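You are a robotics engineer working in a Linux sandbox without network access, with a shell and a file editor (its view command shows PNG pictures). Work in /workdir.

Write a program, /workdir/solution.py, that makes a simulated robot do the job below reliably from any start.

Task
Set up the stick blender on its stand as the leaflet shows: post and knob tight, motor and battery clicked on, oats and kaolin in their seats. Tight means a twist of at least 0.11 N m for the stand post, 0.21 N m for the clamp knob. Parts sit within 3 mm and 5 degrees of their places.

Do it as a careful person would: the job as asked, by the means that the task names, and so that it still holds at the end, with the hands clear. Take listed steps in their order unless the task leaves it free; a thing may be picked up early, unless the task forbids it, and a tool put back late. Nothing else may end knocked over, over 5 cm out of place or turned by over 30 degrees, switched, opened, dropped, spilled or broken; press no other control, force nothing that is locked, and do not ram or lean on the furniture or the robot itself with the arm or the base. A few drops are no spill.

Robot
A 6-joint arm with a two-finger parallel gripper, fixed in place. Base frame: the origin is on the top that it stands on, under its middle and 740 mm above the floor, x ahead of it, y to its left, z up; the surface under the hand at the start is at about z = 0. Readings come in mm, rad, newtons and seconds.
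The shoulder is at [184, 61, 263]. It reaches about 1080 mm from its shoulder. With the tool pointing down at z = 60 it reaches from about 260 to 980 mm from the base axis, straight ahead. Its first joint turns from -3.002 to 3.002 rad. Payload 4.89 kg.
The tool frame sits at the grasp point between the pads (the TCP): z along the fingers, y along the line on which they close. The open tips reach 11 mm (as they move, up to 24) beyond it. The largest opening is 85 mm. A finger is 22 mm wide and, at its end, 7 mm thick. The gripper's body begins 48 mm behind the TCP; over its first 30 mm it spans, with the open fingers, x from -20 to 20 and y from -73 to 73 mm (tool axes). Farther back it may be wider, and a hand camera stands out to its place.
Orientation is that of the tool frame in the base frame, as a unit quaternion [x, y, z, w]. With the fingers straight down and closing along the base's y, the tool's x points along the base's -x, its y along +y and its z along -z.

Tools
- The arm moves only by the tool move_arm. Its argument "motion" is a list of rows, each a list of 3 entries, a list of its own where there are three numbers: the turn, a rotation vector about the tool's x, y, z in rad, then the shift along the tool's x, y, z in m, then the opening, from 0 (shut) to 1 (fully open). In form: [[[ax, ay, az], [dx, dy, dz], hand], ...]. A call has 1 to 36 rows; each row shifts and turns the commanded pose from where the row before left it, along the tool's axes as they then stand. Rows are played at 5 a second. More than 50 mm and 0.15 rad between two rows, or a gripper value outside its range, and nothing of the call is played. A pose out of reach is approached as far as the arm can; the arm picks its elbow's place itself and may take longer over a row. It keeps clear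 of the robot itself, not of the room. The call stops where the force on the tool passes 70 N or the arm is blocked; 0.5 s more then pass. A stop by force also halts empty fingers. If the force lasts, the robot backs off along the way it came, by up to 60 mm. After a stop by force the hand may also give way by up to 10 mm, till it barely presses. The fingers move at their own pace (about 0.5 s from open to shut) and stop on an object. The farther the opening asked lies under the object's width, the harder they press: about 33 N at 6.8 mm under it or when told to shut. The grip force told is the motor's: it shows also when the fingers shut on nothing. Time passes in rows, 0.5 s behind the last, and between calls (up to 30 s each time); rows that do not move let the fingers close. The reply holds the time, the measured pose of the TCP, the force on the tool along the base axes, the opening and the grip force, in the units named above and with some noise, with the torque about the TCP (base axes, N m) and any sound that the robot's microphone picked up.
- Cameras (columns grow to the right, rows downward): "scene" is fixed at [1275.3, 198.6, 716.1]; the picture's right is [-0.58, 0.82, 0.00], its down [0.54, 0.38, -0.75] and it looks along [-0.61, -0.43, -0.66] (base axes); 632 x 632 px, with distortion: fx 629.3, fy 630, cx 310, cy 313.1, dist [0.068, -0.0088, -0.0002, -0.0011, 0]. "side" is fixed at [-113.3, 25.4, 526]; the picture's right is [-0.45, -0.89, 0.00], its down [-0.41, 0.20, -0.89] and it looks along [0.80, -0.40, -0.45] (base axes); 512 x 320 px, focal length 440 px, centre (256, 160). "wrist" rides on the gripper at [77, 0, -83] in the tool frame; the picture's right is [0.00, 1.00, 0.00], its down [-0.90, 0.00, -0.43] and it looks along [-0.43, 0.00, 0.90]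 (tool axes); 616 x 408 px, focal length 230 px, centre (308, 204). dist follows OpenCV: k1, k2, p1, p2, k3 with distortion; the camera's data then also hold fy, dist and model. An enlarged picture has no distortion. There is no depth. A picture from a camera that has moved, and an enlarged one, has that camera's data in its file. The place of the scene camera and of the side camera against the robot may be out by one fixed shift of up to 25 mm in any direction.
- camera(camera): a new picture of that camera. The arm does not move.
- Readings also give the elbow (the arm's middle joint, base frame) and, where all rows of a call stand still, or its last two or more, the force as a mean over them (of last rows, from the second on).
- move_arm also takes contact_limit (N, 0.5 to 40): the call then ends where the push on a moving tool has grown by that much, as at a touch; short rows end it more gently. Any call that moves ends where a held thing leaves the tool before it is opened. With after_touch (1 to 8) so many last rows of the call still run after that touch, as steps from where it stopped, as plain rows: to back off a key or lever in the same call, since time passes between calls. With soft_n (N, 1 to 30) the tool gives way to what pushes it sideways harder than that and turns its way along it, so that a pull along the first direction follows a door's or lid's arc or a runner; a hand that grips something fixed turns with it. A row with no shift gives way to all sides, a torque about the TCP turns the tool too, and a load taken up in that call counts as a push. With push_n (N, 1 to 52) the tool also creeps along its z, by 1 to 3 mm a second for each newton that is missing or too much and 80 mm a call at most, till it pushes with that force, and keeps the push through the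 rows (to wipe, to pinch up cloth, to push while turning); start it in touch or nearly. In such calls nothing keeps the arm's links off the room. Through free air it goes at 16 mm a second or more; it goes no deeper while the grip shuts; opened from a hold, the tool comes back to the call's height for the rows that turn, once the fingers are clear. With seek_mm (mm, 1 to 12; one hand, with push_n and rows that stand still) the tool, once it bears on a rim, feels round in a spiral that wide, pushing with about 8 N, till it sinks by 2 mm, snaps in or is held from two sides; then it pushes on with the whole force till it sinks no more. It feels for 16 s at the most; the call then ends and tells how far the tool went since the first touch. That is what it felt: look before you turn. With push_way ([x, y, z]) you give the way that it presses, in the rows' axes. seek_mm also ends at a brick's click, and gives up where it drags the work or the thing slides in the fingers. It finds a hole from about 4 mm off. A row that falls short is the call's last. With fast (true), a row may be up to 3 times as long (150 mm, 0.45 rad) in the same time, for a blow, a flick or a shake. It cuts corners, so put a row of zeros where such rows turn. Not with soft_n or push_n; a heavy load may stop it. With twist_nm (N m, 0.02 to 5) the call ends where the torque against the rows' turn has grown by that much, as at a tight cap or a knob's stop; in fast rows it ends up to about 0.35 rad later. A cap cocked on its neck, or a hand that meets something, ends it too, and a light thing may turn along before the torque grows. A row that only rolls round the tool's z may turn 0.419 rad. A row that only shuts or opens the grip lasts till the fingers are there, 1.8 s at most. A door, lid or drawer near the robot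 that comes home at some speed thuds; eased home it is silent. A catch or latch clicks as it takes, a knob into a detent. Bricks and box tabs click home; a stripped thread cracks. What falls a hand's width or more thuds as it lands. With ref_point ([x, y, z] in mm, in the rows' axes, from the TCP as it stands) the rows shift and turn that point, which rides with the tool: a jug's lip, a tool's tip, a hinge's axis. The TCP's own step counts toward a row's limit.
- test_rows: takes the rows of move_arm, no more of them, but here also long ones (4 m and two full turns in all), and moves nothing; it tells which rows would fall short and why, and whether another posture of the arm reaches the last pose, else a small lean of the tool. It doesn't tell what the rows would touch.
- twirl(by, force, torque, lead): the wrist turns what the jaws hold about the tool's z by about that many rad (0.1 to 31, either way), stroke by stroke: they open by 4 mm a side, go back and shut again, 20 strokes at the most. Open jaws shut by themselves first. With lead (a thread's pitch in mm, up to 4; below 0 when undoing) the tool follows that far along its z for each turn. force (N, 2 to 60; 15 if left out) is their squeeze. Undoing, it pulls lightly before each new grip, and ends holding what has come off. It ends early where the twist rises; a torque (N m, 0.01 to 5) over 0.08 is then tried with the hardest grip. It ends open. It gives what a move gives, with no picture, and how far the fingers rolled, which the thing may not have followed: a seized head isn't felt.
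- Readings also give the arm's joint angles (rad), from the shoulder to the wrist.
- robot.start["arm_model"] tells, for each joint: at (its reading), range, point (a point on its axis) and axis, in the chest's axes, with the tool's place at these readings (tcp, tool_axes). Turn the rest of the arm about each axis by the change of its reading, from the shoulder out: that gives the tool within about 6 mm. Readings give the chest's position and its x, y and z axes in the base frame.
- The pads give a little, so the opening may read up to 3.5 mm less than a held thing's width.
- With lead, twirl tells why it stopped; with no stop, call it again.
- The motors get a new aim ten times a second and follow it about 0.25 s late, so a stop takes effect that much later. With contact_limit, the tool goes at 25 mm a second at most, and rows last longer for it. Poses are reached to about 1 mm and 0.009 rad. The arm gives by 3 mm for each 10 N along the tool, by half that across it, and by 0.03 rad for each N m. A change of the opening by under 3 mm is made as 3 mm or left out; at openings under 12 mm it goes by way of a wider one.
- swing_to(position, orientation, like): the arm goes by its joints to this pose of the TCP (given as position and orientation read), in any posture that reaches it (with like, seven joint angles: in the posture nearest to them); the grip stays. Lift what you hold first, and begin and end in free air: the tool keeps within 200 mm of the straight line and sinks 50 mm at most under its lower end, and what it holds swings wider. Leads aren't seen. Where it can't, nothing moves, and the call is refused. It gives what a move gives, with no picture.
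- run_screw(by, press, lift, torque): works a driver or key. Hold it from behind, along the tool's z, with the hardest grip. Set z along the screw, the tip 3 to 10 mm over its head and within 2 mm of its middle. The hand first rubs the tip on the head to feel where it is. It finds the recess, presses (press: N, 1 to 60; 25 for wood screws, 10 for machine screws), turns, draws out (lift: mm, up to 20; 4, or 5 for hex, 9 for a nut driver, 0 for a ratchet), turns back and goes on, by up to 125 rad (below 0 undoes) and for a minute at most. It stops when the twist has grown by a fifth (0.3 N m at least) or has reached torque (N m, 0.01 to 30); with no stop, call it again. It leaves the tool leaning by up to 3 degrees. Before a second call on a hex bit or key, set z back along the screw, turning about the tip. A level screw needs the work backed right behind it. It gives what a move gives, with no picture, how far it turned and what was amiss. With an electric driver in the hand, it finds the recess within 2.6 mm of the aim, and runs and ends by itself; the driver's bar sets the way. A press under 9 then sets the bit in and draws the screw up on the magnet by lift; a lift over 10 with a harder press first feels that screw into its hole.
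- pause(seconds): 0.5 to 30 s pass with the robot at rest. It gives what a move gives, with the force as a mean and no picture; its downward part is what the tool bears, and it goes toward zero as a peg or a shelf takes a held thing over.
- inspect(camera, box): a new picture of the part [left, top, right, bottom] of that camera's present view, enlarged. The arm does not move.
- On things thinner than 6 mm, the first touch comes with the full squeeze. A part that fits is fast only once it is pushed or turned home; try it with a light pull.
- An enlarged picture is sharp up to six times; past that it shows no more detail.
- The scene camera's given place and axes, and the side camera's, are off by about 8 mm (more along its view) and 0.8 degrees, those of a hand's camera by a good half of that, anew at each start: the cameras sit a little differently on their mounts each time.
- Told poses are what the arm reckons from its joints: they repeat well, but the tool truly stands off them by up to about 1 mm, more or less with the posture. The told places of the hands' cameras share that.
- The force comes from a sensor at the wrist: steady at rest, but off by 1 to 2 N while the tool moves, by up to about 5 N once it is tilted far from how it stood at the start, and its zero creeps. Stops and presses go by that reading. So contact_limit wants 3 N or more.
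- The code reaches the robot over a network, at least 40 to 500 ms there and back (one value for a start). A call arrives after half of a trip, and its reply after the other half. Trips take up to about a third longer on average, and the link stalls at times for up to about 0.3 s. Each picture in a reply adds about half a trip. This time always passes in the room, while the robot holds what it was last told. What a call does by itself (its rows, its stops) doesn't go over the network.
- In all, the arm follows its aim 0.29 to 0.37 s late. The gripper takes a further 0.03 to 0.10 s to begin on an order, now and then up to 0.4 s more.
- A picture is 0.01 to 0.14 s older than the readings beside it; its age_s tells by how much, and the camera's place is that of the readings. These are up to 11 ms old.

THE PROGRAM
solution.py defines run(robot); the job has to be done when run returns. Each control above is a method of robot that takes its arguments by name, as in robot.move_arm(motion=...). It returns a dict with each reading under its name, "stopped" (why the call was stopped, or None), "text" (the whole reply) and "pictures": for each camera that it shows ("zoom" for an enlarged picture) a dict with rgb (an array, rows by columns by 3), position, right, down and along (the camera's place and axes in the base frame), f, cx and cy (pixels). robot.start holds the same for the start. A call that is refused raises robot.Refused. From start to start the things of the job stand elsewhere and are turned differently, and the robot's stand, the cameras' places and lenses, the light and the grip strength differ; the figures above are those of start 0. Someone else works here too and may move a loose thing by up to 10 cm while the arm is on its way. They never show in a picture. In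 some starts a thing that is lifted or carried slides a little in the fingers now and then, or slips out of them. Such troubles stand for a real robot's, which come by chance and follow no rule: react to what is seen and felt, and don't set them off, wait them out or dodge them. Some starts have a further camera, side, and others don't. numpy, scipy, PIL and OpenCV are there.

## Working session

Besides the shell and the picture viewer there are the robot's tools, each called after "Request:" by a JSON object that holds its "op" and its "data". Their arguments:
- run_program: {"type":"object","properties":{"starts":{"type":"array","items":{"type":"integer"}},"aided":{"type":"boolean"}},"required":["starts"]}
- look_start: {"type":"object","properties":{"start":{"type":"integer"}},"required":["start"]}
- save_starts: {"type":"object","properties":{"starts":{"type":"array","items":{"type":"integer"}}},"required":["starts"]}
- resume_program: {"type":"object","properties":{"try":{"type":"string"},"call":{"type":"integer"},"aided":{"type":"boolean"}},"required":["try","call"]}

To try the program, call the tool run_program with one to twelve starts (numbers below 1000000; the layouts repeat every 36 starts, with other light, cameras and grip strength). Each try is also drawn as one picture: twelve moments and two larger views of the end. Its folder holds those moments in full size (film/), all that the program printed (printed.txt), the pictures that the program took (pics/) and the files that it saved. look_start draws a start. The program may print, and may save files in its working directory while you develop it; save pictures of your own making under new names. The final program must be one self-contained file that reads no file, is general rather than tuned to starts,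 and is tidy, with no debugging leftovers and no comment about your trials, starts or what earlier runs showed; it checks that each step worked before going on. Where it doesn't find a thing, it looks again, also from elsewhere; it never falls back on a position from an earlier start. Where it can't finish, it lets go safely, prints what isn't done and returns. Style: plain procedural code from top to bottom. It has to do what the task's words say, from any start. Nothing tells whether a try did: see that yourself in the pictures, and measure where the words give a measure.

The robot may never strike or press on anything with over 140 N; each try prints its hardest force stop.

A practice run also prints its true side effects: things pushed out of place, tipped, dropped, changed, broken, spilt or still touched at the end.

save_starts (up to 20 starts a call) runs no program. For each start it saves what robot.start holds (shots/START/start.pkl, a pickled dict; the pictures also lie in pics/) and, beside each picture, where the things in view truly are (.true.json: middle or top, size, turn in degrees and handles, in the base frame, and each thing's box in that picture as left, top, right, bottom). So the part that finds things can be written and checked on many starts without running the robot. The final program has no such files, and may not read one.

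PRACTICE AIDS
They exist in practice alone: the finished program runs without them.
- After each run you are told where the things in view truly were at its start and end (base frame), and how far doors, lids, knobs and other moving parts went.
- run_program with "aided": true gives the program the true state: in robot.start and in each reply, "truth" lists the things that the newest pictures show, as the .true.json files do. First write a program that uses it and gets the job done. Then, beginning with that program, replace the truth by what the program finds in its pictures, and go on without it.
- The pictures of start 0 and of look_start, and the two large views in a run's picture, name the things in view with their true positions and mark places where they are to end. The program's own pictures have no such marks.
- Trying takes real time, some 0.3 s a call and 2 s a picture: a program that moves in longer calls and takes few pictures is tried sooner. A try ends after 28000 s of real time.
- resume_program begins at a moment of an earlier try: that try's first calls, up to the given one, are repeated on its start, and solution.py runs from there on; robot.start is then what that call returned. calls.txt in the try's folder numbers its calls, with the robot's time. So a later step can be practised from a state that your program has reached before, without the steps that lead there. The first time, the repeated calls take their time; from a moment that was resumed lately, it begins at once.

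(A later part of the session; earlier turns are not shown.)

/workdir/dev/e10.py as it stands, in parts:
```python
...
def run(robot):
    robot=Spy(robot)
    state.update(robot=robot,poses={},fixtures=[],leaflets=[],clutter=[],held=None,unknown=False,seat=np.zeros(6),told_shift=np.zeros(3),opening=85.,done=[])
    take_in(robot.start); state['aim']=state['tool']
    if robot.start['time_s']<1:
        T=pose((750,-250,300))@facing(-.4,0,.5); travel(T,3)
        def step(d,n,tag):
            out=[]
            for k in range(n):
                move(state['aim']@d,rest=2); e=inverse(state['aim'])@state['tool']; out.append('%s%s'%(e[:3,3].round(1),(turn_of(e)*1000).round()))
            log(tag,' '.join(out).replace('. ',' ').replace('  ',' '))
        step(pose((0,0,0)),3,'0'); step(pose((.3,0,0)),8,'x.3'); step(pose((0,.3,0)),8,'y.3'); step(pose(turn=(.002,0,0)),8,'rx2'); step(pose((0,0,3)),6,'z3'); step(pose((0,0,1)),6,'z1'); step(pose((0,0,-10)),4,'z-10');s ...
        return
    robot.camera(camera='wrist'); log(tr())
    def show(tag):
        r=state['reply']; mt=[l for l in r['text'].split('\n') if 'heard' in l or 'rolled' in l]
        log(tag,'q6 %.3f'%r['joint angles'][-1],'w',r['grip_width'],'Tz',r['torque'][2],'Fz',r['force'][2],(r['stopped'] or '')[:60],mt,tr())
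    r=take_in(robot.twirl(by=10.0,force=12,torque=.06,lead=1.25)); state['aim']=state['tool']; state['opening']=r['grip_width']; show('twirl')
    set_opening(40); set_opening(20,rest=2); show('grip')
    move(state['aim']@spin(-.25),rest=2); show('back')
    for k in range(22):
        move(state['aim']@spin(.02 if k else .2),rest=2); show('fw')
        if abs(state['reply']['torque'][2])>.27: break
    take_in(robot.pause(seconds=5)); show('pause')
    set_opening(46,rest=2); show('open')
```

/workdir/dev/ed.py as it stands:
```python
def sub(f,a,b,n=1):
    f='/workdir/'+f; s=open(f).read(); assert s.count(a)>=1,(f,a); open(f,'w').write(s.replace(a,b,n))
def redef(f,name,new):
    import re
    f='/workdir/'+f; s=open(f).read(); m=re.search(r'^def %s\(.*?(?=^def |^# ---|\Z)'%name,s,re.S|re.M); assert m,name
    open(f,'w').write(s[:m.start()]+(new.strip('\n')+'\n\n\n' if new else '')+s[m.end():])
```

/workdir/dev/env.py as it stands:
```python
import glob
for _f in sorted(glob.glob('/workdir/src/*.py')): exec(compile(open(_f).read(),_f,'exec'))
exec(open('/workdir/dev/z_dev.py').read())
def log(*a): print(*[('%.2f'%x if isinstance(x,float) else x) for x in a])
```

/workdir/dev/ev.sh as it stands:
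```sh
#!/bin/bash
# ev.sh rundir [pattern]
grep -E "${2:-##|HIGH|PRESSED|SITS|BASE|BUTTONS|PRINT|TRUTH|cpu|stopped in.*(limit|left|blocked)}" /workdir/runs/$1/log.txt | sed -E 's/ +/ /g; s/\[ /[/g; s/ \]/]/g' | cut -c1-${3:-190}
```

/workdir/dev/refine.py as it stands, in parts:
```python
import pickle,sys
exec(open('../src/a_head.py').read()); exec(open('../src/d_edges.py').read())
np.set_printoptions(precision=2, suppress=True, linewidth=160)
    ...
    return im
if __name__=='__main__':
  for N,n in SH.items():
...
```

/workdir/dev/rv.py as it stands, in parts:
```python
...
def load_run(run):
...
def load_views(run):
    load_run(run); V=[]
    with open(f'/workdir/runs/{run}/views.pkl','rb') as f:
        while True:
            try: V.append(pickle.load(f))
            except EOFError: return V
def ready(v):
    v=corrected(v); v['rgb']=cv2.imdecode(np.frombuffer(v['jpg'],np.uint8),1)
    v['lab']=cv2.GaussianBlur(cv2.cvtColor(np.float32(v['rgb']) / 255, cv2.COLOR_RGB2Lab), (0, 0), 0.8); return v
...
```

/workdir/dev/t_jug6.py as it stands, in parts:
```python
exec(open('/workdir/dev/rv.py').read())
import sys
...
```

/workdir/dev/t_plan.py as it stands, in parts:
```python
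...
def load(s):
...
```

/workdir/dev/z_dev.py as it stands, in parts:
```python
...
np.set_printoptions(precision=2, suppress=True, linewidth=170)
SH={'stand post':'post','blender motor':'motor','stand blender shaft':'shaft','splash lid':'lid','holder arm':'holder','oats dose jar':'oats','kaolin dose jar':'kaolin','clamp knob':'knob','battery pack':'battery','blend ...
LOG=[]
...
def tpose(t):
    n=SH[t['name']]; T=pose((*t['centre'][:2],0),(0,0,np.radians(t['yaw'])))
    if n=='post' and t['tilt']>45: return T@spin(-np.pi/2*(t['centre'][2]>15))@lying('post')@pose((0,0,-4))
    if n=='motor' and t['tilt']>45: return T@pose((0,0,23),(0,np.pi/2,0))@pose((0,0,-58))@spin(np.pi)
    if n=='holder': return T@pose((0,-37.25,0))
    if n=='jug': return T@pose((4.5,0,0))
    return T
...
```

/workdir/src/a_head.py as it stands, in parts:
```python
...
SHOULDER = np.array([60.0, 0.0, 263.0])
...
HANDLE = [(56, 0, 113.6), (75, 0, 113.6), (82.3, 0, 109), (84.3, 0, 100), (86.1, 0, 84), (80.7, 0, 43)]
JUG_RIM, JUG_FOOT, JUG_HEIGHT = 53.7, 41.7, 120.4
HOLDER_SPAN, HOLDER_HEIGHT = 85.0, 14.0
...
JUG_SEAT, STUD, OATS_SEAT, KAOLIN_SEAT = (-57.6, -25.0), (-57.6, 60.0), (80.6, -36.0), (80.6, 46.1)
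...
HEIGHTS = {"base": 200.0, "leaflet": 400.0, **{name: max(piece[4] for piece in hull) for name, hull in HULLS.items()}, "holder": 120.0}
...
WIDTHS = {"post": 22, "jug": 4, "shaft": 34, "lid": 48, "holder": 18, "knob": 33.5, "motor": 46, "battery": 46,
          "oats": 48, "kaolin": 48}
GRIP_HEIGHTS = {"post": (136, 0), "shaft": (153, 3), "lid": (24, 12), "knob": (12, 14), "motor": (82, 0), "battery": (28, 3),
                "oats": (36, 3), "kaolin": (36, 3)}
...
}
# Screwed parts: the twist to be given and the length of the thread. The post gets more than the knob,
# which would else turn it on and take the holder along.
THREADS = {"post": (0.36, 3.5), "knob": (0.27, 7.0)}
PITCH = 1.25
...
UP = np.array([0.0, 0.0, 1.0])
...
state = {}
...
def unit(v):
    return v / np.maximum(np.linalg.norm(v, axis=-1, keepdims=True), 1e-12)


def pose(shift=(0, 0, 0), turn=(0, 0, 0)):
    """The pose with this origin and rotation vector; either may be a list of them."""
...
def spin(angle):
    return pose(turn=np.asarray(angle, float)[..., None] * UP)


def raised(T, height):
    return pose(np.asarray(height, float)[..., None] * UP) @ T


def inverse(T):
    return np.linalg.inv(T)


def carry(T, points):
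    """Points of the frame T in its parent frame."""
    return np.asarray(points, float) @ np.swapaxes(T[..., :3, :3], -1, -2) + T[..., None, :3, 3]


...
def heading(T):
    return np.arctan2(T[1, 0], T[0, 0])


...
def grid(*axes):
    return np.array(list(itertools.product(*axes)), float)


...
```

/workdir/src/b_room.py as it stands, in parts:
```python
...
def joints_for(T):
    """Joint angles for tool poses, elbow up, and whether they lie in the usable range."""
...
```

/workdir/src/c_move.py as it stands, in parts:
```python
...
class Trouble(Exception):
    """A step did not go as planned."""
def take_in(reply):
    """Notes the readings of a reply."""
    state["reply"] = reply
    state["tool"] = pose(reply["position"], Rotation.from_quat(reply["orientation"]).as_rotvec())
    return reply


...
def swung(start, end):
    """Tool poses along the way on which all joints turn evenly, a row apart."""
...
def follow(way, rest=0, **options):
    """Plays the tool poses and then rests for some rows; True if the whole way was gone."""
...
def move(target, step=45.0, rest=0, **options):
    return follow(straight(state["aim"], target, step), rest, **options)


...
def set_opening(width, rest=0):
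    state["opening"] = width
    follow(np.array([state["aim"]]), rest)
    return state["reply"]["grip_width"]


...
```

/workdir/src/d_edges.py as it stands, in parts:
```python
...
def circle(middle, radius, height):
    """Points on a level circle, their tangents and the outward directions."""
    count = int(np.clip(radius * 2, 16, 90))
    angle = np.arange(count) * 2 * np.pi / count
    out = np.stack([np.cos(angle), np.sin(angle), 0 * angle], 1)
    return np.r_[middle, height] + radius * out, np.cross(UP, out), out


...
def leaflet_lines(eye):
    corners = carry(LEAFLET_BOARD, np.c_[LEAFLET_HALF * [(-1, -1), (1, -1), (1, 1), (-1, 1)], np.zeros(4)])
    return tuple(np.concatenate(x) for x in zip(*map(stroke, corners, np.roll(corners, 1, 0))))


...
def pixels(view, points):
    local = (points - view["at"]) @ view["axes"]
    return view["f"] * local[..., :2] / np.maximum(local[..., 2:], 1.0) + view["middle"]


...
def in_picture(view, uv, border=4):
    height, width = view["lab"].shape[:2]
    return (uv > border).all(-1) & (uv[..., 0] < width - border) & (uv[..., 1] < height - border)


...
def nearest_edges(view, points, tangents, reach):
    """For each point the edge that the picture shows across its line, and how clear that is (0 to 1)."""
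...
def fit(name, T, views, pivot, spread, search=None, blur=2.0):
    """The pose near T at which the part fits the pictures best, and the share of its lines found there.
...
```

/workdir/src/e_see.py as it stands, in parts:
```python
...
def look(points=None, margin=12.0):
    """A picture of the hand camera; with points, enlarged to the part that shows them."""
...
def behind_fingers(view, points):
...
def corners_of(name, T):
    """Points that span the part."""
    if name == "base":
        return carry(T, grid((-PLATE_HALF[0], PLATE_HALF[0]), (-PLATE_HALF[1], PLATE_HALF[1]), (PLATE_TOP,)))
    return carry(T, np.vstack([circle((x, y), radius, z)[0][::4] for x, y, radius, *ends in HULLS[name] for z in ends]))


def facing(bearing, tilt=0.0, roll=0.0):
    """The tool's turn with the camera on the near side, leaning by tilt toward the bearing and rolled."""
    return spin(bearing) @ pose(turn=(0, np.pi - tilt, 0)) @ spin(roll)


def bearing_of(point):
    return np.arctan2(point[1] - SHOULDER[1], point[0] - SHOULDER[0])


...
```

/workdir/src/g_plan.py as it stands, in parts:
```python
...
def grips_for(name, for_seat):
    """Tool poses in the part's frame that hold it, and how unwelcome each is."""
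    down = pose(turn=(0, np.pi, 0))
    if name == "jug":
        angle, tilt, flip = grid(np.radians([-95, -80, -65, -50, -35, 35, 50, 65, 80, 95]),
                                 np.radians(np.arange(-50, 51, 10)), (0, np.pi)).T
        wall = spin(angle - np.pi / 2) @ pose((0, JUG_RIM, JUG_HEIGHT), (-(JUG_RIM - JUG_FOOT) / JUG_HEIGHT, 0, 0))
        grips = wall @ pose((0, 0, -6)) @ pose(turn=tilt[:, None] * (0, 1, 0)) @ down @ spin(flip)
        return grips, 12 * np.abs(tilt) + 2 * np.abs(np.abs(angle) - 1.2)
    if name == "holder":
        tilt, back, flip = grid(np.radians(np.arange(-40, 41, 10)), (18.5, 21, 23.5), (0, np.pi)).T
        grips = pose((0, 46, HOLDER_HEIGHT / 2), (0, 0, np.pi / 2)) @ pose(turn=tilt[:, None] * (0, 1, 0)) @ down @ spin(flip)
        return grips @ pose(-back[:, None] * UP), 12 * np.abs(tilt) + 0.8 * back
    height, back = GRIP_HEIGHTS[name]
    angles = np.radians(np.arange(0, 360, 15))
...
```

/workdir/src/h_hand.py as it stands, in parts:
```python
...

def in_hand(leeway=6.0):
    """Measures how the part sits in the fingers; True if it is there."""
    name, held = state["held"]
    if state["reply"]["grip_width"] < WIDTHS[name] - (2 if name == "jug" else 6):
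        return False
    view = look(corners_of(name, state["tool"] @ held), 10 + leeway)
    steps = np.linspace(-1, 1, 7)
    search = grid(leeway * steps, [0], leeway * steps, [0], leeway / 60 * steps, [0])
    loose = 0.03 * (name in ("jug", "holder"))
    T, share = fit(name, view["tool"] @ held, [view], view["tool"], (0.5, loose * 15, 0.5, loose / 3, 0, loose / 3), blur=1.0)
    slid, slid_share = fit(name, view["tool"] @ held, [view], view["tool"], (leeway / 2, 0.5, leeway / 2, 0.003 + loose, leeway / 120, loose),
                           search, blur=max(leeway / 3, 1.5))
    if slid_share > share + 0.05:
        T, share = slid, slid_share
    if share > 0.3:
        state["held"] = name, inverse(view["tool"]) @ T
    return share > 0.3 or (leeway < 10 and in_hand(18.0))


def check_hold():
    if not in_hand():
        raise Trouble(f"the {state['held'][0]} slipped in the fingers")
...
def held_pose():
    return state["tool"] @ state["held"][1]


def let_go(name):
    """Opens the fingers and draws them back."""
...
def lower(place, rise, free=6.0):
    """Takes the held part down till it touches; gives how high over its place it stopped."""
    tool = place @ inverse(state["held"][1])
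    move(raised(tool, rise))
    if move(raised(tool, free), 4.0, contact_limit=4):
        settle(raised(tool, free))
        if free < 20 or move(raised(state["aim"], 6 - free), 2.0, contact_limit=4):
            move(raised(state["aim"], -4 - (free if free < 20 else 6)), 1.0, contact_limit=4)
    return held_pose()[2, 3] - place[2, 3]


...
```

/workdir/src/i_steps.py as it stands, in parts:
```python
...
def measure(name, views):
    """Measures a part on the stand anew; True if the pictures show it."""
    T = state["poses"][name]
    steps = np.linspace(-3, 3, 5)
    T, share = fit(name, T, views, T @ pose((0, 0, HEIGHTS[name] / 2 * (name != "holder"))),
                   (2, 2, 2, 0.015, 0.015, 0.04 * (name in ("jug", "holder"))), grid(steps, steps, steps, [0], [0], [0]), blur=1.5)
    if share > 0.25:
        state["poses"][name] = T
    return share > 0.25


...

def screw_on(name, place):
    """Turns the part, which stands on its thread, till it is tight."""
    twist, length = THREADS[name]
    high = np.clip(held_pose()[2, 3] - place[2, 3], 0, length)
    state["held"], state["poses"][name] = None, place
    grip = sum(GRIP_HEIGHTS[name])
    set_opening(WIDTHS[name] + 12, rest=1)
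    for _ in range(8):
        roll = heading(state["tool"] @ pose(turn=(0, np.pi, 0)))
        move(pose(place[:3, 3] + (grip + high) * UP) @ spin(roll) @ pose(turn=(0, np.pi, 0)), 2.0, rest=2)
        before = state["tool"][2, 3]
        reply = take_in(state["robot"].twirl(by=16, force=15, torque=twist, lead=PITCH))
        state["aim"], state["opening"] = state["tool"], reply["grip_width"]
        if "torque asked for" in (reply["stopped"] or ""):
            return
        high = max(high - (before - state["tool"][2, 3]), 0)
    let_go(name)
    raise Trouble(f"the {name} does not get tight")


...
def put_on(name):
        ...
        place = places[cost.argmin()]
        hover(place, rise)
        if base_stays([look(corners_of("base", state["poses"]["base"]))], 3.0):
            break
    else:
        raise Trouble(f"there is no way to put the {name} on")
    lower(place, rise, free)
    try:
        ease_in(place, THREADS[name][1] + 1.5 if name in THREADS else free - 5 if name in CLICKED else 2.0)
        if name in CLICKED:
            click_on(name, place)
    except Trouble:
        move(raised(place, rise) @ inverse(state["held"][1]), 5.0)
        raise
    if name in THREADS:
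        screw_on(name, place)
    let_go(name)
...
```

```bash
cd /workdir; python3 - <<'E'
exec(open('dev/ed.py').read())
sub('src/a_head.py','JUG_RIM, JUG_FOOT, JUG_HEIGHT = 53.7, 41.7, 120.4','JUG_RIM, JUG_WALL, JUG_FOOT, JUG_HEIGHT = 53.7, 51.0, 41.7, 120.4')
sub('src/g_plan.py','pose((0, JUG_RIM, JUG_HEIGHT), (-(JUG_RIM - JUG_FOOT) / JUG_HEIGHT, 0, 0))','pose((0, JUG_WALL, JUG_HEIGHT), (-(JUG_WALL - JUG_FOOT) / JUG_HEIGHT, 0, 0))')
sub('src/a_head.py','''# Screwed parts: the twist to be given and the length of the thread. The post gets more than the knob,
# which would else turn it on and take the holder along.
THREADS = {"post": (0.36, 3.5), "knob": (0.27, 7.0)}''','''# Screwed parts: the twist aimed at and the least that will do (N m), how it grows for each rad, the thread's length.
# The post gets more than the knob, which would else turn it on and take the holder along.
THREADS = {"post": (0.33, 0.17, 0.2, 3.5), "knob": (0.265, 0.245, 0.6, 7.0)}''')
redef('src/c_move.py','settle','''
def settle(target, point=(0, 0, 0)):
    """Goes to the target and makes up for what a point that rides with the tool stays off its place."""
    move(target, rest=2)
    for _ in range(3):
        off = (carry(target, [point]) - carry(state["tool"], [point]))[0]
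        if np.linalg.norm(off) < 0.35:
            return
        if np.linalg.norm(off) > 5:
            raise Trouble("the arm does not get to its aim")
        move(pose(off) @ state["aim"], rest=2)
''')
sub('src/h_hand.py','settle(raised(tool, free))','settle(raised(tool, free), state["held"][1][:3, 3])')
redef('src/h_hand.py','in_hand','''
def in_hand(leeway=6.0):
    """Measures how the part sits in the fingers; True if it is there."""
    name, held = state["held"]
    if state["reply"]["grip_width"] < WIDTHS[name] - (2 if name == "jug" else 6):
        return False
    view = look(corners_of(name, state["tool"] @ held), 10 + leeway)
    T, pivot = view["tool"] @ held, view["tool"] @ pose(turn=(0, np.arctan2(held[0, 2], held[2, 2]), 0))
    steps = np.linspace(-1, 1, 7)
    search = grid(leeway * steps, [0], leeway * steps, [0], leeway / 60 * steps, [0])
    loose = 0.03 * (name in ("jug", "holder"))
    if name == "jug":
        search = grid(leeway / 2 * steps[::2], [0], leeway / 2 * steps[::2], [0], leeway / 90 * steps, 0.18 * steps)
    stayed = fit(name, T, [view], pivot, (0.5, loose * 15, 0.5, loose / 3, 0, loose / 3), blur=1.0)
    slid = fit(name, T, [view], pivot, (leeway / 2, 0.5 + 30 * loose, leeway / 2, 0.003 + loose, leeway / 120, 3 * loose),
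               search, blur=max(leeway / 3, 1.5))
    T, share = slid if slid[1] > stayed[1] + 0.04 else stayed
    if share > 0.3:
        state["held"] = name, inverse(view["tool"]) @ T
    return share > 0.3 or (leeway < 10 and in_hand(18.0))
''')
sub('src/i_steps.py','''    steps = np.linspace(-3, 3, 5)
    T, share = fit(name, T, views, T @ pose((0, 0, HEIGHTS[name] / 2 * (name != "holder"))),
                   (2, 2, 2, 0.015, 0.015, 0.04 * (name in ("jug", "holder"))), grid(steps, steps, steps, [0], [0], [0]), blur=1.5)''','''    steps, turns = np.linspace(-3, 3, 5), name in ("jug", "holder")
    T, share = fit(name, T, views, T @ pose((0, 0, HEIGHTS[name] / 2 * (name != "holder"))), (2, 2, 2, 0.015, 0.015, 0.06 * turns),
                   grid(steps, steps, steps, [0], [0], steps / 30 if turns else [0]), blur=1.5)''')
redef('src/i_steps.py','screw_on','''
def twist_felt():
    return np.dot(state["reply"]["torque"], -state["tool"][:3, 2])


def tighten(name):
    """Turns the snug part on in one firm grip, by ever smaller steps; True if it is tight then."""
    aim, least, stiffness, _ = THREADS[name]
    zeros = []
    for _ in range(3):
        set_opening(WIDTHS[name] + 8, rest=1)
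        zeros.append(twist_felt())
    set_opening(WIDTHS[name] - 12, rest=2)
    felt, turned = [0.0, 0.0], 0.0
    while np.mean(felt[-2:]) < aim and turned < 1.35 * aim / stiffness + 0.1:
        step = np.clip(0.45 * (aim - felt[-1]) / stiffness, 0.014 / stiffness, 0.28)
        move(state["aim"] @ spin(step), rest=2)
        felt.append(twist_felt() - np.mean(zeros))
        turned += step
    return np.convolve(felt, (0.5, 0.5)).max() > least


def screw_on(name, place):
    """Turns the part, which stands on its thread, till it is tight."""
    high = np.clip(held_pose()[2, 3] - place[2, 3], 0, THREADS[name][3])
    state["held"], state["poses"][name] = None, place
    over = pose(place[:3, 3] + sum(GRIP_HEIGHTS[name]) * UP) @ facing(bearing_of(place[:3, 3]))
    snug = False
    for _ in range(16):
        set_opening(WIDTHS[name] + 12, rest=1)
        roll = -1.0 if snug else joints_for(state["tool"])[0][5]
        follow(swung(state["tool"], raised(over, high) @ spin(roll - joints_for(over)[0][5])))
        settle(state["aim"])
        if snug and tighten(name):
            return
        if not snug:
            before = state["tool"][2, 3]
            reply = take_in(state["robot"].twirl(by=16, force=12, torque=0.07, lead=PITCH))
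            state["aim"], state["opening"] = state["tool"], reply["grip_width"]
            high = max(high - (before - state["tool"][2, 3]), 0)
        snug = not snug and bool(reply["stopped"])
    let_go(name)
    raise Trouble(f"the {name} does not get tight")
''')
sub('src/i_steps.py','THREADS[name][1] + 1.5','THREADS[name][3] + 1.5')
E
ls dev; cat dev/t_plan.py 2>/dev/null | head -60
```

```text
build.sh
e1.py
e10.py
e2.py
e3.py
e4.py
e5.py
e6.py
e7.py
e8.py
e9.py
ed.py
env.py
ev.sh
kk.py
meas.py
mont.py
refine.py
rv.py
sv.py
t_cal.py
t_jug.py
t_jug2.py
t_jug3.py
t_jug4.py
t_jug5.py
t_jug6.py
t_plan.py
tools.py
x_core.py
x_kin.py
z_dev.py
exec(open('/workdir/dev/env.py').read())
import json,sys
def load(s):
    state.update(poses={},fixtures=[],clutter=[],held=None)
    seen={}
    for f in glob.glob(f'/workdir/shots/{s}/pics/*.true.json'):
        d=json.load(open(f))
        for t in d['things']: seen[t['name']]=t
    for n,t in seen.items():
        if n in SH: state['poses'][SH[n]]=tpose(t)
    return seen
for s in range(24):
    seen=load(s); print(s,len(state['poses']),[ (n,t['centre'],t['size'],t['yaw']) for n,t in seen.items() if n not in SH and 'block' not in n and 'wedge' not in n][:3], set(SH.values())-set(state['poses']))
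```

```bash
cd /workdir; cat > dev/t_lay.py <<'E'
exec(open('/workdir/dev/rv.py').read())
def things(s):
    seen={}
    for f in sorted(glob.glob(f'/workdir/shots/{s}/pics/*.true.json')):
        for t in json.load(open(f))['things']: seen[t['name']]=t
    return seen
if __name__=='__main__':
  for s in range(24):
    seen=things(s); b=seen['blender stand base']; B=tpose(b); stud=carry(B,[(*STUD,0)])[0]
    print(s,'stud %.0f'%np.linalg.norm(stud[:2]-SHOULDER[:2]),[(n[:4],*map(int,t['centre'][:2]),int(t['yaw'])) for n,t in seen.items() if 'leaflet' in n],[n for n in seen if n not in SH and 'block' not in n and 'wedge' not in n and 'leaflet' not in n], set(SH)-set(seen) or '')
  for r in (1,4,5,6,7,15):
    load_run('017_start%d'%r); T,h=state['table']; print(r,T[:2,3],np.degrees(heading(T)).round(1),h,[(*L[:2,3].round(),np.degrees(heading(L)).round()) for L in state['leaflets']].__repr__().replace('np.float64',''))
E
python3 dev/t_lay.py | cut -c1-260
```

```text
0 stud 816 [] [] 
1 stud 757 [] [] 
2 stud 716 [] [] 
3 stud 806 [('soap', 85, -517, 180)] [] 
4 stud 675 [] [] 
5 stud 679 [] [] 
6 stud 763 [] [] 
7 stud 900 [] [] 
8 stud 814 [] [] 
9 stud 552 [('blen', 655, -542, 180)] [] 
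10 stud 569 [('soap', 35, -517, 180), ('blen', 655, -592, 180)] [] 
11 stud 755 [] [] 
12 stud 853 [] [] 
13 stud 639 [('blen', 666, -543, 178), ('soap', 35, -467, 180)] [] 
14 stud 659 [('soap', 135, -467, 180)] [] 
15 stud 686 [('soap', -305, -355, 135)] [] 
16 stud 838 [] [] 
17 stud 658 [] [] 
18 stud 774 [] [] 
19 stud 646 [('soap', 85, -467, 180), ('blen', 705, -542, 180)] [] 
20 stud 694 [] [] 
21 stud 704 [] [] 
22 stud 844 [] [] 
23 stud 688 [] [] 
1 [ 585.  -297.5] 90.0 [399.5 542. ] [((749.0), (-507.0), (-180.0)), ((136.0), (-429.0), (180.0))]
4 [ 427.5 -300. ] 90.0 [397.  604.5] [((661.0), (-500.0), (-179.0)), ((54.0), (-647.0), (20.0)), ((939.0), (-656.0), (127.0))]
5 [ 502.5 -247.5] 90.0 [399.5 624.5] [((754.0), (-446.0), (-180.0)), ((113.0), (-607.0), (12.0)), ((1043.0), (-590.0), (127.0))]
6 [ 451.74 -247.5 ] 90.0 [399.5  725.26] [((821.0), (-455.0), (-180.0)), ((204.0), (-602.0), (20.0))]
7 [ 510.  -297.5] 90.0 [399.5 662. ] [((899.0), (-476.0), (178.0)), ((183.0), (-419.0), (180.0))]
15 [ 174.42 -529.31] 45.2 [400.32 535.31] [((148.0), (-790.0), (135.0)), ((-381.0), (-480.0), (-28.0)), ((266.0), (-1082.0), (81.0))]
```

```bash
cd /workdir; cat > dev/t_leaf.py <<'E'
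exec(open('/workdir/dev/rv.py').read())
ims=[]
for run in ('017_start4','017_start15'):
    V=load_views(run); V=[ready(v) for v in V if v['who']=='overlook'][:5]
    for v in V:
        im=v['rgb'][:,:,::-1].copy()
        for L in state['leaflets']:
            P=carry(L,leaflet_lines(None)[0]); P=P[(P-v['at'])@v['axes'][:,2]>30]
            for u in pixels(v,P): cv2.circle(im,(int(u[0]),int(u[1])),2,(0,0,255),-1)
        ims.append(im)
    ims.append(cv2.resize(cv2.imread(f'/workdir/shots/{run[9:]}/pics/000_scene.png'),(616,408)))
cv2.imwrite('pics/m.png',np.vstack([np.hstack(ims[k:k+3]) for k in (0,3,6,9)]))
E
python3 dev/t_leaf.py; cat dev/sv.py
```

```text
exec(open('/workdir/dev/env.py').read())
SV=[7,20,38,46,53,54,57,84,95]
def load_sv(s):
    views,truth=pickle.load(open(f'/workdir/runs/014_start{s}/survey.pkl','rb'))
    for v in views:
        v['lab']=cv2.GaussianBlur(cv2.cvtColor(np.float32(v['rgb']) / 255, cv2.COLOR_RGB2Lab), (0, 0), 0.8)
    state.update(poses={},unknown=False,leaflets=[],fixtures=[],clutter=[],held=None,seat=np.zeros(6),told_shift=np.zeros(3),reply={'time_s':0})
    return views,{SH[n]:tpose(t) for n,t in truth.items() if n in SH},truth
```

View /workdir/pics/m.png

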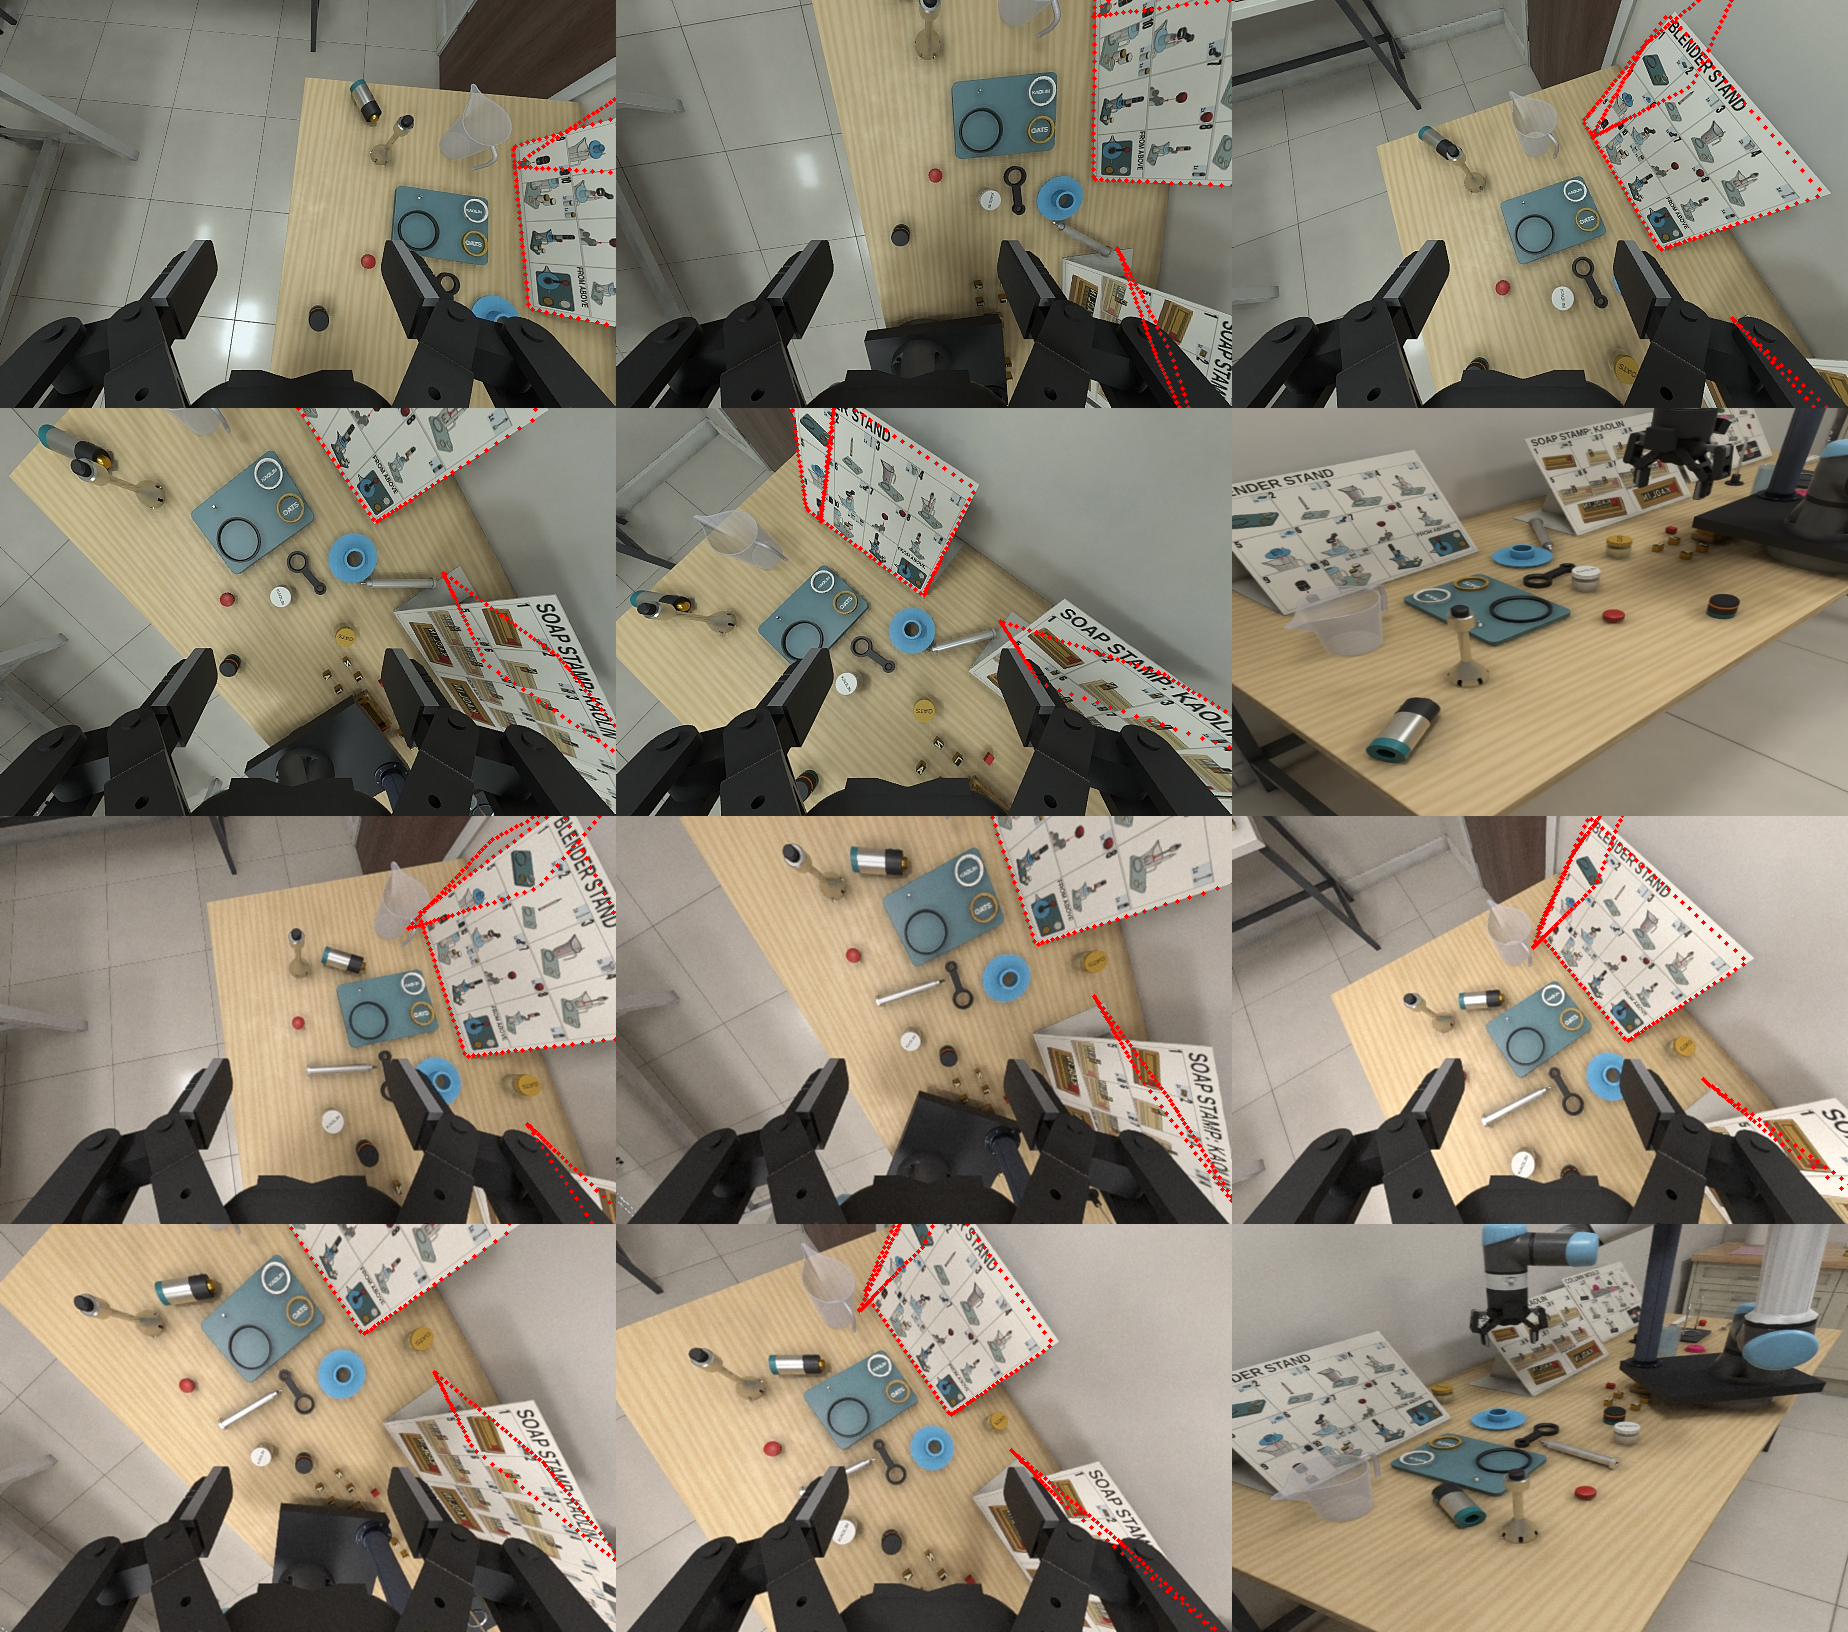

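```bash
cd /workdir; cat > dev/t_leaf2.py <<'E'
exec(open('/workdir/dev/rv.py').read())
for s in (9,10,13,19):
    for f in sorted(glob.glob(f'/workdir/shots/{s}/pics/*.true.json')):
        for t in json.load(open(f))['things']:
            if 'leaflet' in t['name']: print(s,t['name'],t['centre'],t['size'],t['yaw'],t['foot_top_z'])
for run in ('017_start4','017_start15','017_start1','017_start5','017_start6'):
    V=load_views(run); V=[ready(v) for v in V if v['who']=='overlook'][:5]; L=state['leaflets'][0]; state['fixtures']=[]; state['poses']={}; state['clutter']=[]
    def ln(p):
        B=L@pose((p[0],p[1],0),(0,0,p[2]))@pose(turn=(1.1+p[3],0,0)); w=210+p[4]; c=carry(B,[(-w,0,0),(w,0,0),(w,297+p[5],0),(-w,297+p[5],0)])
        s=np.linspace(.03,.97,30)[:,None]; return np.vstack([a+s*(b-a) for a,b in zip(c,np.roll(c,1,0))]),np.vstack([np.tile(unit(b-a),(30,1)) for a,b in zip(c,np.roll(c,1,0))])
    p=np.array([0,0,0,0,0,10.])
    for reach in(10,6,4,3):
        P,t=ln(p); M=[]
        for v in V:
            k=in_picture(v,pixels(v,P))&~behind_fingers(v,P)&((P-v['at'])@v['axes'][:,2]>50)
            if k.sum()>5: M.append((v,k)+nearest_edges(v,P[k],t[k],reach))
        p=least_squares(lambda p:np.concatenate([((pixels(v,ln(p)[0][k])-uv)*ac).sum(1)*cl for v,k,uv,ac,cl in M]),p,loss='cauchy',f_scale=reach/4,x_scale='jac').x
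    print(run,p*(1,1,57,57,1,1))
E
python3 dev/t_leaf2.py
```

```text
9 blender stand leaflet [655.0, -542.0, 133.0] [420.0, 193.0, 265.0] 180.0 [0.0, 265.0]
9 blender stand leaflet [655.0, -542.0, 133.0] [420.0, 193.0, 265.0] 180.0 [0.0, 265.0]
9 blender stand leaflet [655.0, -542.0, 133.0] [420.0, 193.0, 265.0] 180.0 [0.0, 265.0]
10 soap stamp leaflet [35.0, -517.0, 133.0] [420.0, 193.0, 265.0] 180.0 [0.0, 265.0]
10 blender stand leaflet [655.0, -592.0, 133.0] [420.0, 193.0, 265.0] 180.0 [0.0, 265.0]
10 soap stamp leaflet [35.0, -517.0, 133.0] [420.0, 193.0, 265.0] 180.0 [0.0, 265.0]
10 blender stand leaflet [655.0, -592.0, 133.0] [420.0, 193.0, 265.0] 180.0 [0.0, 265.0]
10 soap stamp leaflet [35.0, -517.0, 133.0] [420.0, 193.0, 265.0] 180.0 [0.0, 265.0]
10 blender stand leaflet [655.0, -592.0, 133.0] [420.0, 193.0, 265.0] 180.0 [0.0, 265.0]
13 blender stand leaflet [666.0, -543.0, 133.0] [420.0, 193.0, 265.0] 178.0 [0.0, 265.0]
13 soap stamp leaflet [35.0, -467.0, 133.0] [420.0, 193.0, 265.0] 180.0 [0.0, 265.0]
13 blender stand leaflet [666.0, -543.0, 133.0] [420.0, 193.0, 265.0] 178.0 [0.0, 265.0]
13 soap stamp leaflet [35.0, -467.0, 133.0] [420.0, 193.0, 265.0] 180.0 [0.0, 265.0]
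13 blender stand leaflet [666.0, -543.0, 133.0] [420.0, 193.0, 265.0] 178.0 [0.0, 265.0]
13 soap stamp leaflet [35.0, -467.0, 133.0] [420.0, 193.0, 265.0] 180.0 [0.0, 265.0]
19 soap stamp leaflet [85.0, -467.0, 133.0] [420.0, 193.0, 265.0] 180.0 [0.0, 265.0]
19 blender stand leaflet [705.0, -542.0, 133.0] [420.0, 193.0, 265.0] 180.0 [0.0, 265.0]
19 soap stamp leaflet [85.0, -467.0, 133.0] [420.0, 193.0, 265.0] 180.0 [0.0, 265.0]
19 blender stand leaflet [705.0, -542.0, 133.0] [420.0, 193.0, 265.0] 180.0 [0.0, 265.0]
19 soap stamp leaflet [85.0, -467.0, 133.0] [420.0, 193.0, 265.0] 180.0 [0.0, 265.0]
19 blender stand leaflet [705.0, -542.0, 133.0] [420.0, 193.0, 265.0] 180.0 [0.0, 265.0]
017_start4 [-1.9  -2.53 -0.54 -1.88  1.39  8.71]
017_start15 [-2.6  -0.1  -0.14 -2.74  2.78  7.65]
017_start1 [-2.01 -0.78  0.03 -2.4   1.75  7.78]
017_start5 [-0.97 -0.5   0.12 -2.56  1.17  7.78]
017_start6 [-0.6  -2.36  0.21 -2.48  0.33  7.68]
```

```bash
cd /workdir; for r in 016_start{0,1,2,3} 017_start{1,5,15}; do echo $r; dev/ev.sh $r "SITS" 200 | sed -E 's/pose.*//' | awk '{$1="";$2="";print}' | tr '\n' ';' | sed -E 's/\.[0-9]([0-9])/&/g; s/  +/ /g' | cut -c1-900; echo; done
```

```text
016_start0
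 post True [0.28 0.5 -1.18] [0.01 0.04 120.];

016_start1
 post True [-0.07 0.03 0.17] [-0.15 -0.14 -135.]; jug False [1.09 -0.13 2.36] [-0.03 0.87 0.43]; jug False [1.49 -1.11 1.65] [-0.61 0.6 1.33]; jug False [1.31 -0.69 1.6] [-0.29 0.74 1.15]; jug False [-0.43 -1.11 2.2] [0.44 0.39 -2.58]; jug False [-0.99 -1.24 1.74] [0.46 0.59 -4.23]; jug False [-1.22 -1.46 1.64] [0.26 0.68 -4.15];

016_start2
 post True [0.05 0.35 -1.07] [-0.13 -0.04 60.]; jug True [-0.14 -1.86 1.55] [-0.28 0.88 -0.88]; shaft True [-1.67 -0.36 -0.38] [-0.19 -0.15 165.04]; lid True [-0.4 0.2 0.22] [-0.02 0.05 -150.04]; holder True [-1.71 0.67 -0.79] [-0.04 0.17 -1.39]; knob True [-1.02 0.15 -0.24] [-0.12 -0.55 135.16]; motor False [-0.3 -6.06 -0.18] [0.27 0.1 -0.05]; motor False [-0.17 -6.02 -0.4] [0.33 0.05 -0.05]; motor False [-1.18 -6.72 -0.64] [0.36 0.01 -0.26]; motor False [0.4 -5.51 -0.54] [0.33 0.07 0.19]; motor False [0.75 -5.52 -0.68] [0.4 -0.03 0.19]; motor False [-0.28 -6.11 -0.72] [0.41 -0.08 -0.02]; motor False [0.67 -5.59 -0.44] [0.38 0.16 0.25]; motor False [0.93 -5.56 -0.74] [0.47 0.07 0.25]; motor False [-0.11 -6.33 -0.64] [0.45 -0. 0.04]; motor False [0.82 -5.7 -0.65] [0.32 0.12 0.19]; motor False [1.14 -5.72 -0.82] [0.37 0.02 0.19]; motor False [-0. -6.21 -0.76] [0.37 -0.06 -0.1];

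016_start3
 post True [0.15 0.83 -1.11] [-0.02 -0.05 -30.]; jug True [-0.82 0.6 0.89] [-0.48 0.49 -1.88]; shaft True [-1.38 0.36 -0.24] [-0.22 -0.12 165.]; lid True [-1.69 1.78 -0.94] [-0.19 0.05 -150.]; holder False [-2.25 0.54 -1.33] [0.56 0.52 -1.31]; holder True [-1.98 0.52 -0.96] [0.29 0.13 -1.28]; knob True [-0.34 0.07 -0.79] [0.14 -0.19 120.]; motor False [0.41 -6.17 -0.65] [0.26 -0.07 -0.]; motor False [0.42 -6.42 -0.77] [0.17 -0.09 -0.]; motor False [0.34 -6.36 -0.86] [0.19 -0.05 -0.]; motor False [0.07 -6.07 -0.27] [0.21 -0.16 -0.]; motor False [0.47 -5.99 -0.57] [0.3 -0.25 -0.]; motor False [0.49 -5.92 -0.71] [0.33 -0.26 -0.]; motor False [0.23 -6.26 -0.4] [0.15 -0.16 -0.]; motor False [0.39 -6.25 -0.61] [0.18 -0.14 0.]; motor False [0.29 -6.13 -0.63] [0.19 -0.12 0.]; motor False [-0.12 -6.85 -0.42] [0.14 -0.07 -0.]; motor False [0.05 -6.84 -0.53] [0.16 -0.07 0.]; motor False [0.05 -6.82

017_start1
 post True [-0.26 0.16 0.53] [-0.15 -0.22 -165.]; jug True [-0.78 -0.95 0.75] [-0.64 0.81 -0.33]; shaft True [0.96 0.93 0.61] [-0.02 -0.1 -105.]; lid True [-0.24 0.11 0.15] [-0.25 -0.28 -90.]; holder True [0.83 0.18 0.48] [0.2 -1.54 0.2]; knob True [0.29 0.65 0.35] [0.45 -0.11 -60.]; motor True [-0.25 1.68 -0.17] [0.15 -0.1 -0.]; battery True [1.76 0.7 1.48] [0.13 0.08 -75.]; oats True [-0. 0.75 0.74] [-0.07 0.92 -105.]; kaolin True [-0.58 0.38 0.13] [0.63 0.81 -60.];

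017_start5
 post True [0.51 0.56 -1.84] [0.01 -0.14 -0.]; jug True [-0.17 -0.41 -0.37] [-0.16 -0.55 1.19]; shaft True [0.75 -0.26 -0.78] [0.19 -0.14 -120.]; lid True [-0.85 0.19 -0.67] [-0.16 -0.16 -90.]; holder True [0.63 0.31 -1.21] [-0.58 0.54 0.52]; knob True [-0.46 -0.71 -1.05] [-0.38 0.1 -59.48]; motor False [0.77 5.49 -0.51] [0.09 0.15 0.]; motor False [0.71 5.51 -1.] [0.2 0.1 -0.]; motor False [0.63 5.63 -0.89] [0.19 0.19 -0.]; motor False [-0.06 5.52 -0.49] [0.17 0.25 0.]; motor False [0.19 5.7 -0.84] [0.24 0.11 -0.]; motor False [0.01 5.52 -0.59] [0.08 0.11 -0.]; motor False [-0.37 5.32 -0.09] [0.17 0.22 0.]; motor False [-0.04 5.45 -0.64] [0.18 0.12 -0.]; motor False [-0.27 5.27 -0.31] [0.06 0.1 -0.]; motor False [-0.52 5.42 -0.27] [0.12 0.17 0.]; motor False [-0.1 5.55 -0.91] [0.15 0.1 -0.]; motor False [-0.37 5.38 -0.53] [0.02 0.08 -0.]; motor False [-0.06 5.14 -0.36] [0.18 0.22 0.]; m

017_start15
 post True [0.08 0.41 -1.13] [0.14 0.01 15.]; jug True [-0.52 0.48 0.23] [0.64 0.16 0.35]; shaft True [-0.15 -0.95 -0.64] [0.04 0.27 105.]; lid True [-0.05 0.26 -0.49] [-0.09 0.04 90.]; holder True [-0.14 0.12 -1.47] [0.76 -0.55 -0.05]; knob True [0.09 -0.08 0.33] [0.15 0.13 105.]; motor False [0.36 3.51 -0.07] [0.15 0.14 0.]; motor False [0.37 3.44 -0.53] [0.16 0.11 -0.]; motor False [0.44 3.52 -0.4] [0.17 0.04 -0.]; motor False [0.82 2.92 -0.6] [-0.15 -0.2 0.]; motor False [0.59 2.91 -0.42] [-0.13 -0.03 -0.]; motor False [0.56 3.08 -0.35] [-0.03 -0.04 -0.]; motor False [0.72 2.55 -0.75] [-0.23 -0.21 0.]; motor True [0.59 2.32 -0.47] [-0.2 0. -0.]; battery False [3.16 -0.45 0.] [0.08 0.17 105.]; battery True [2.3 -0.77 0.74] [0.24 0.47 105.];
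```

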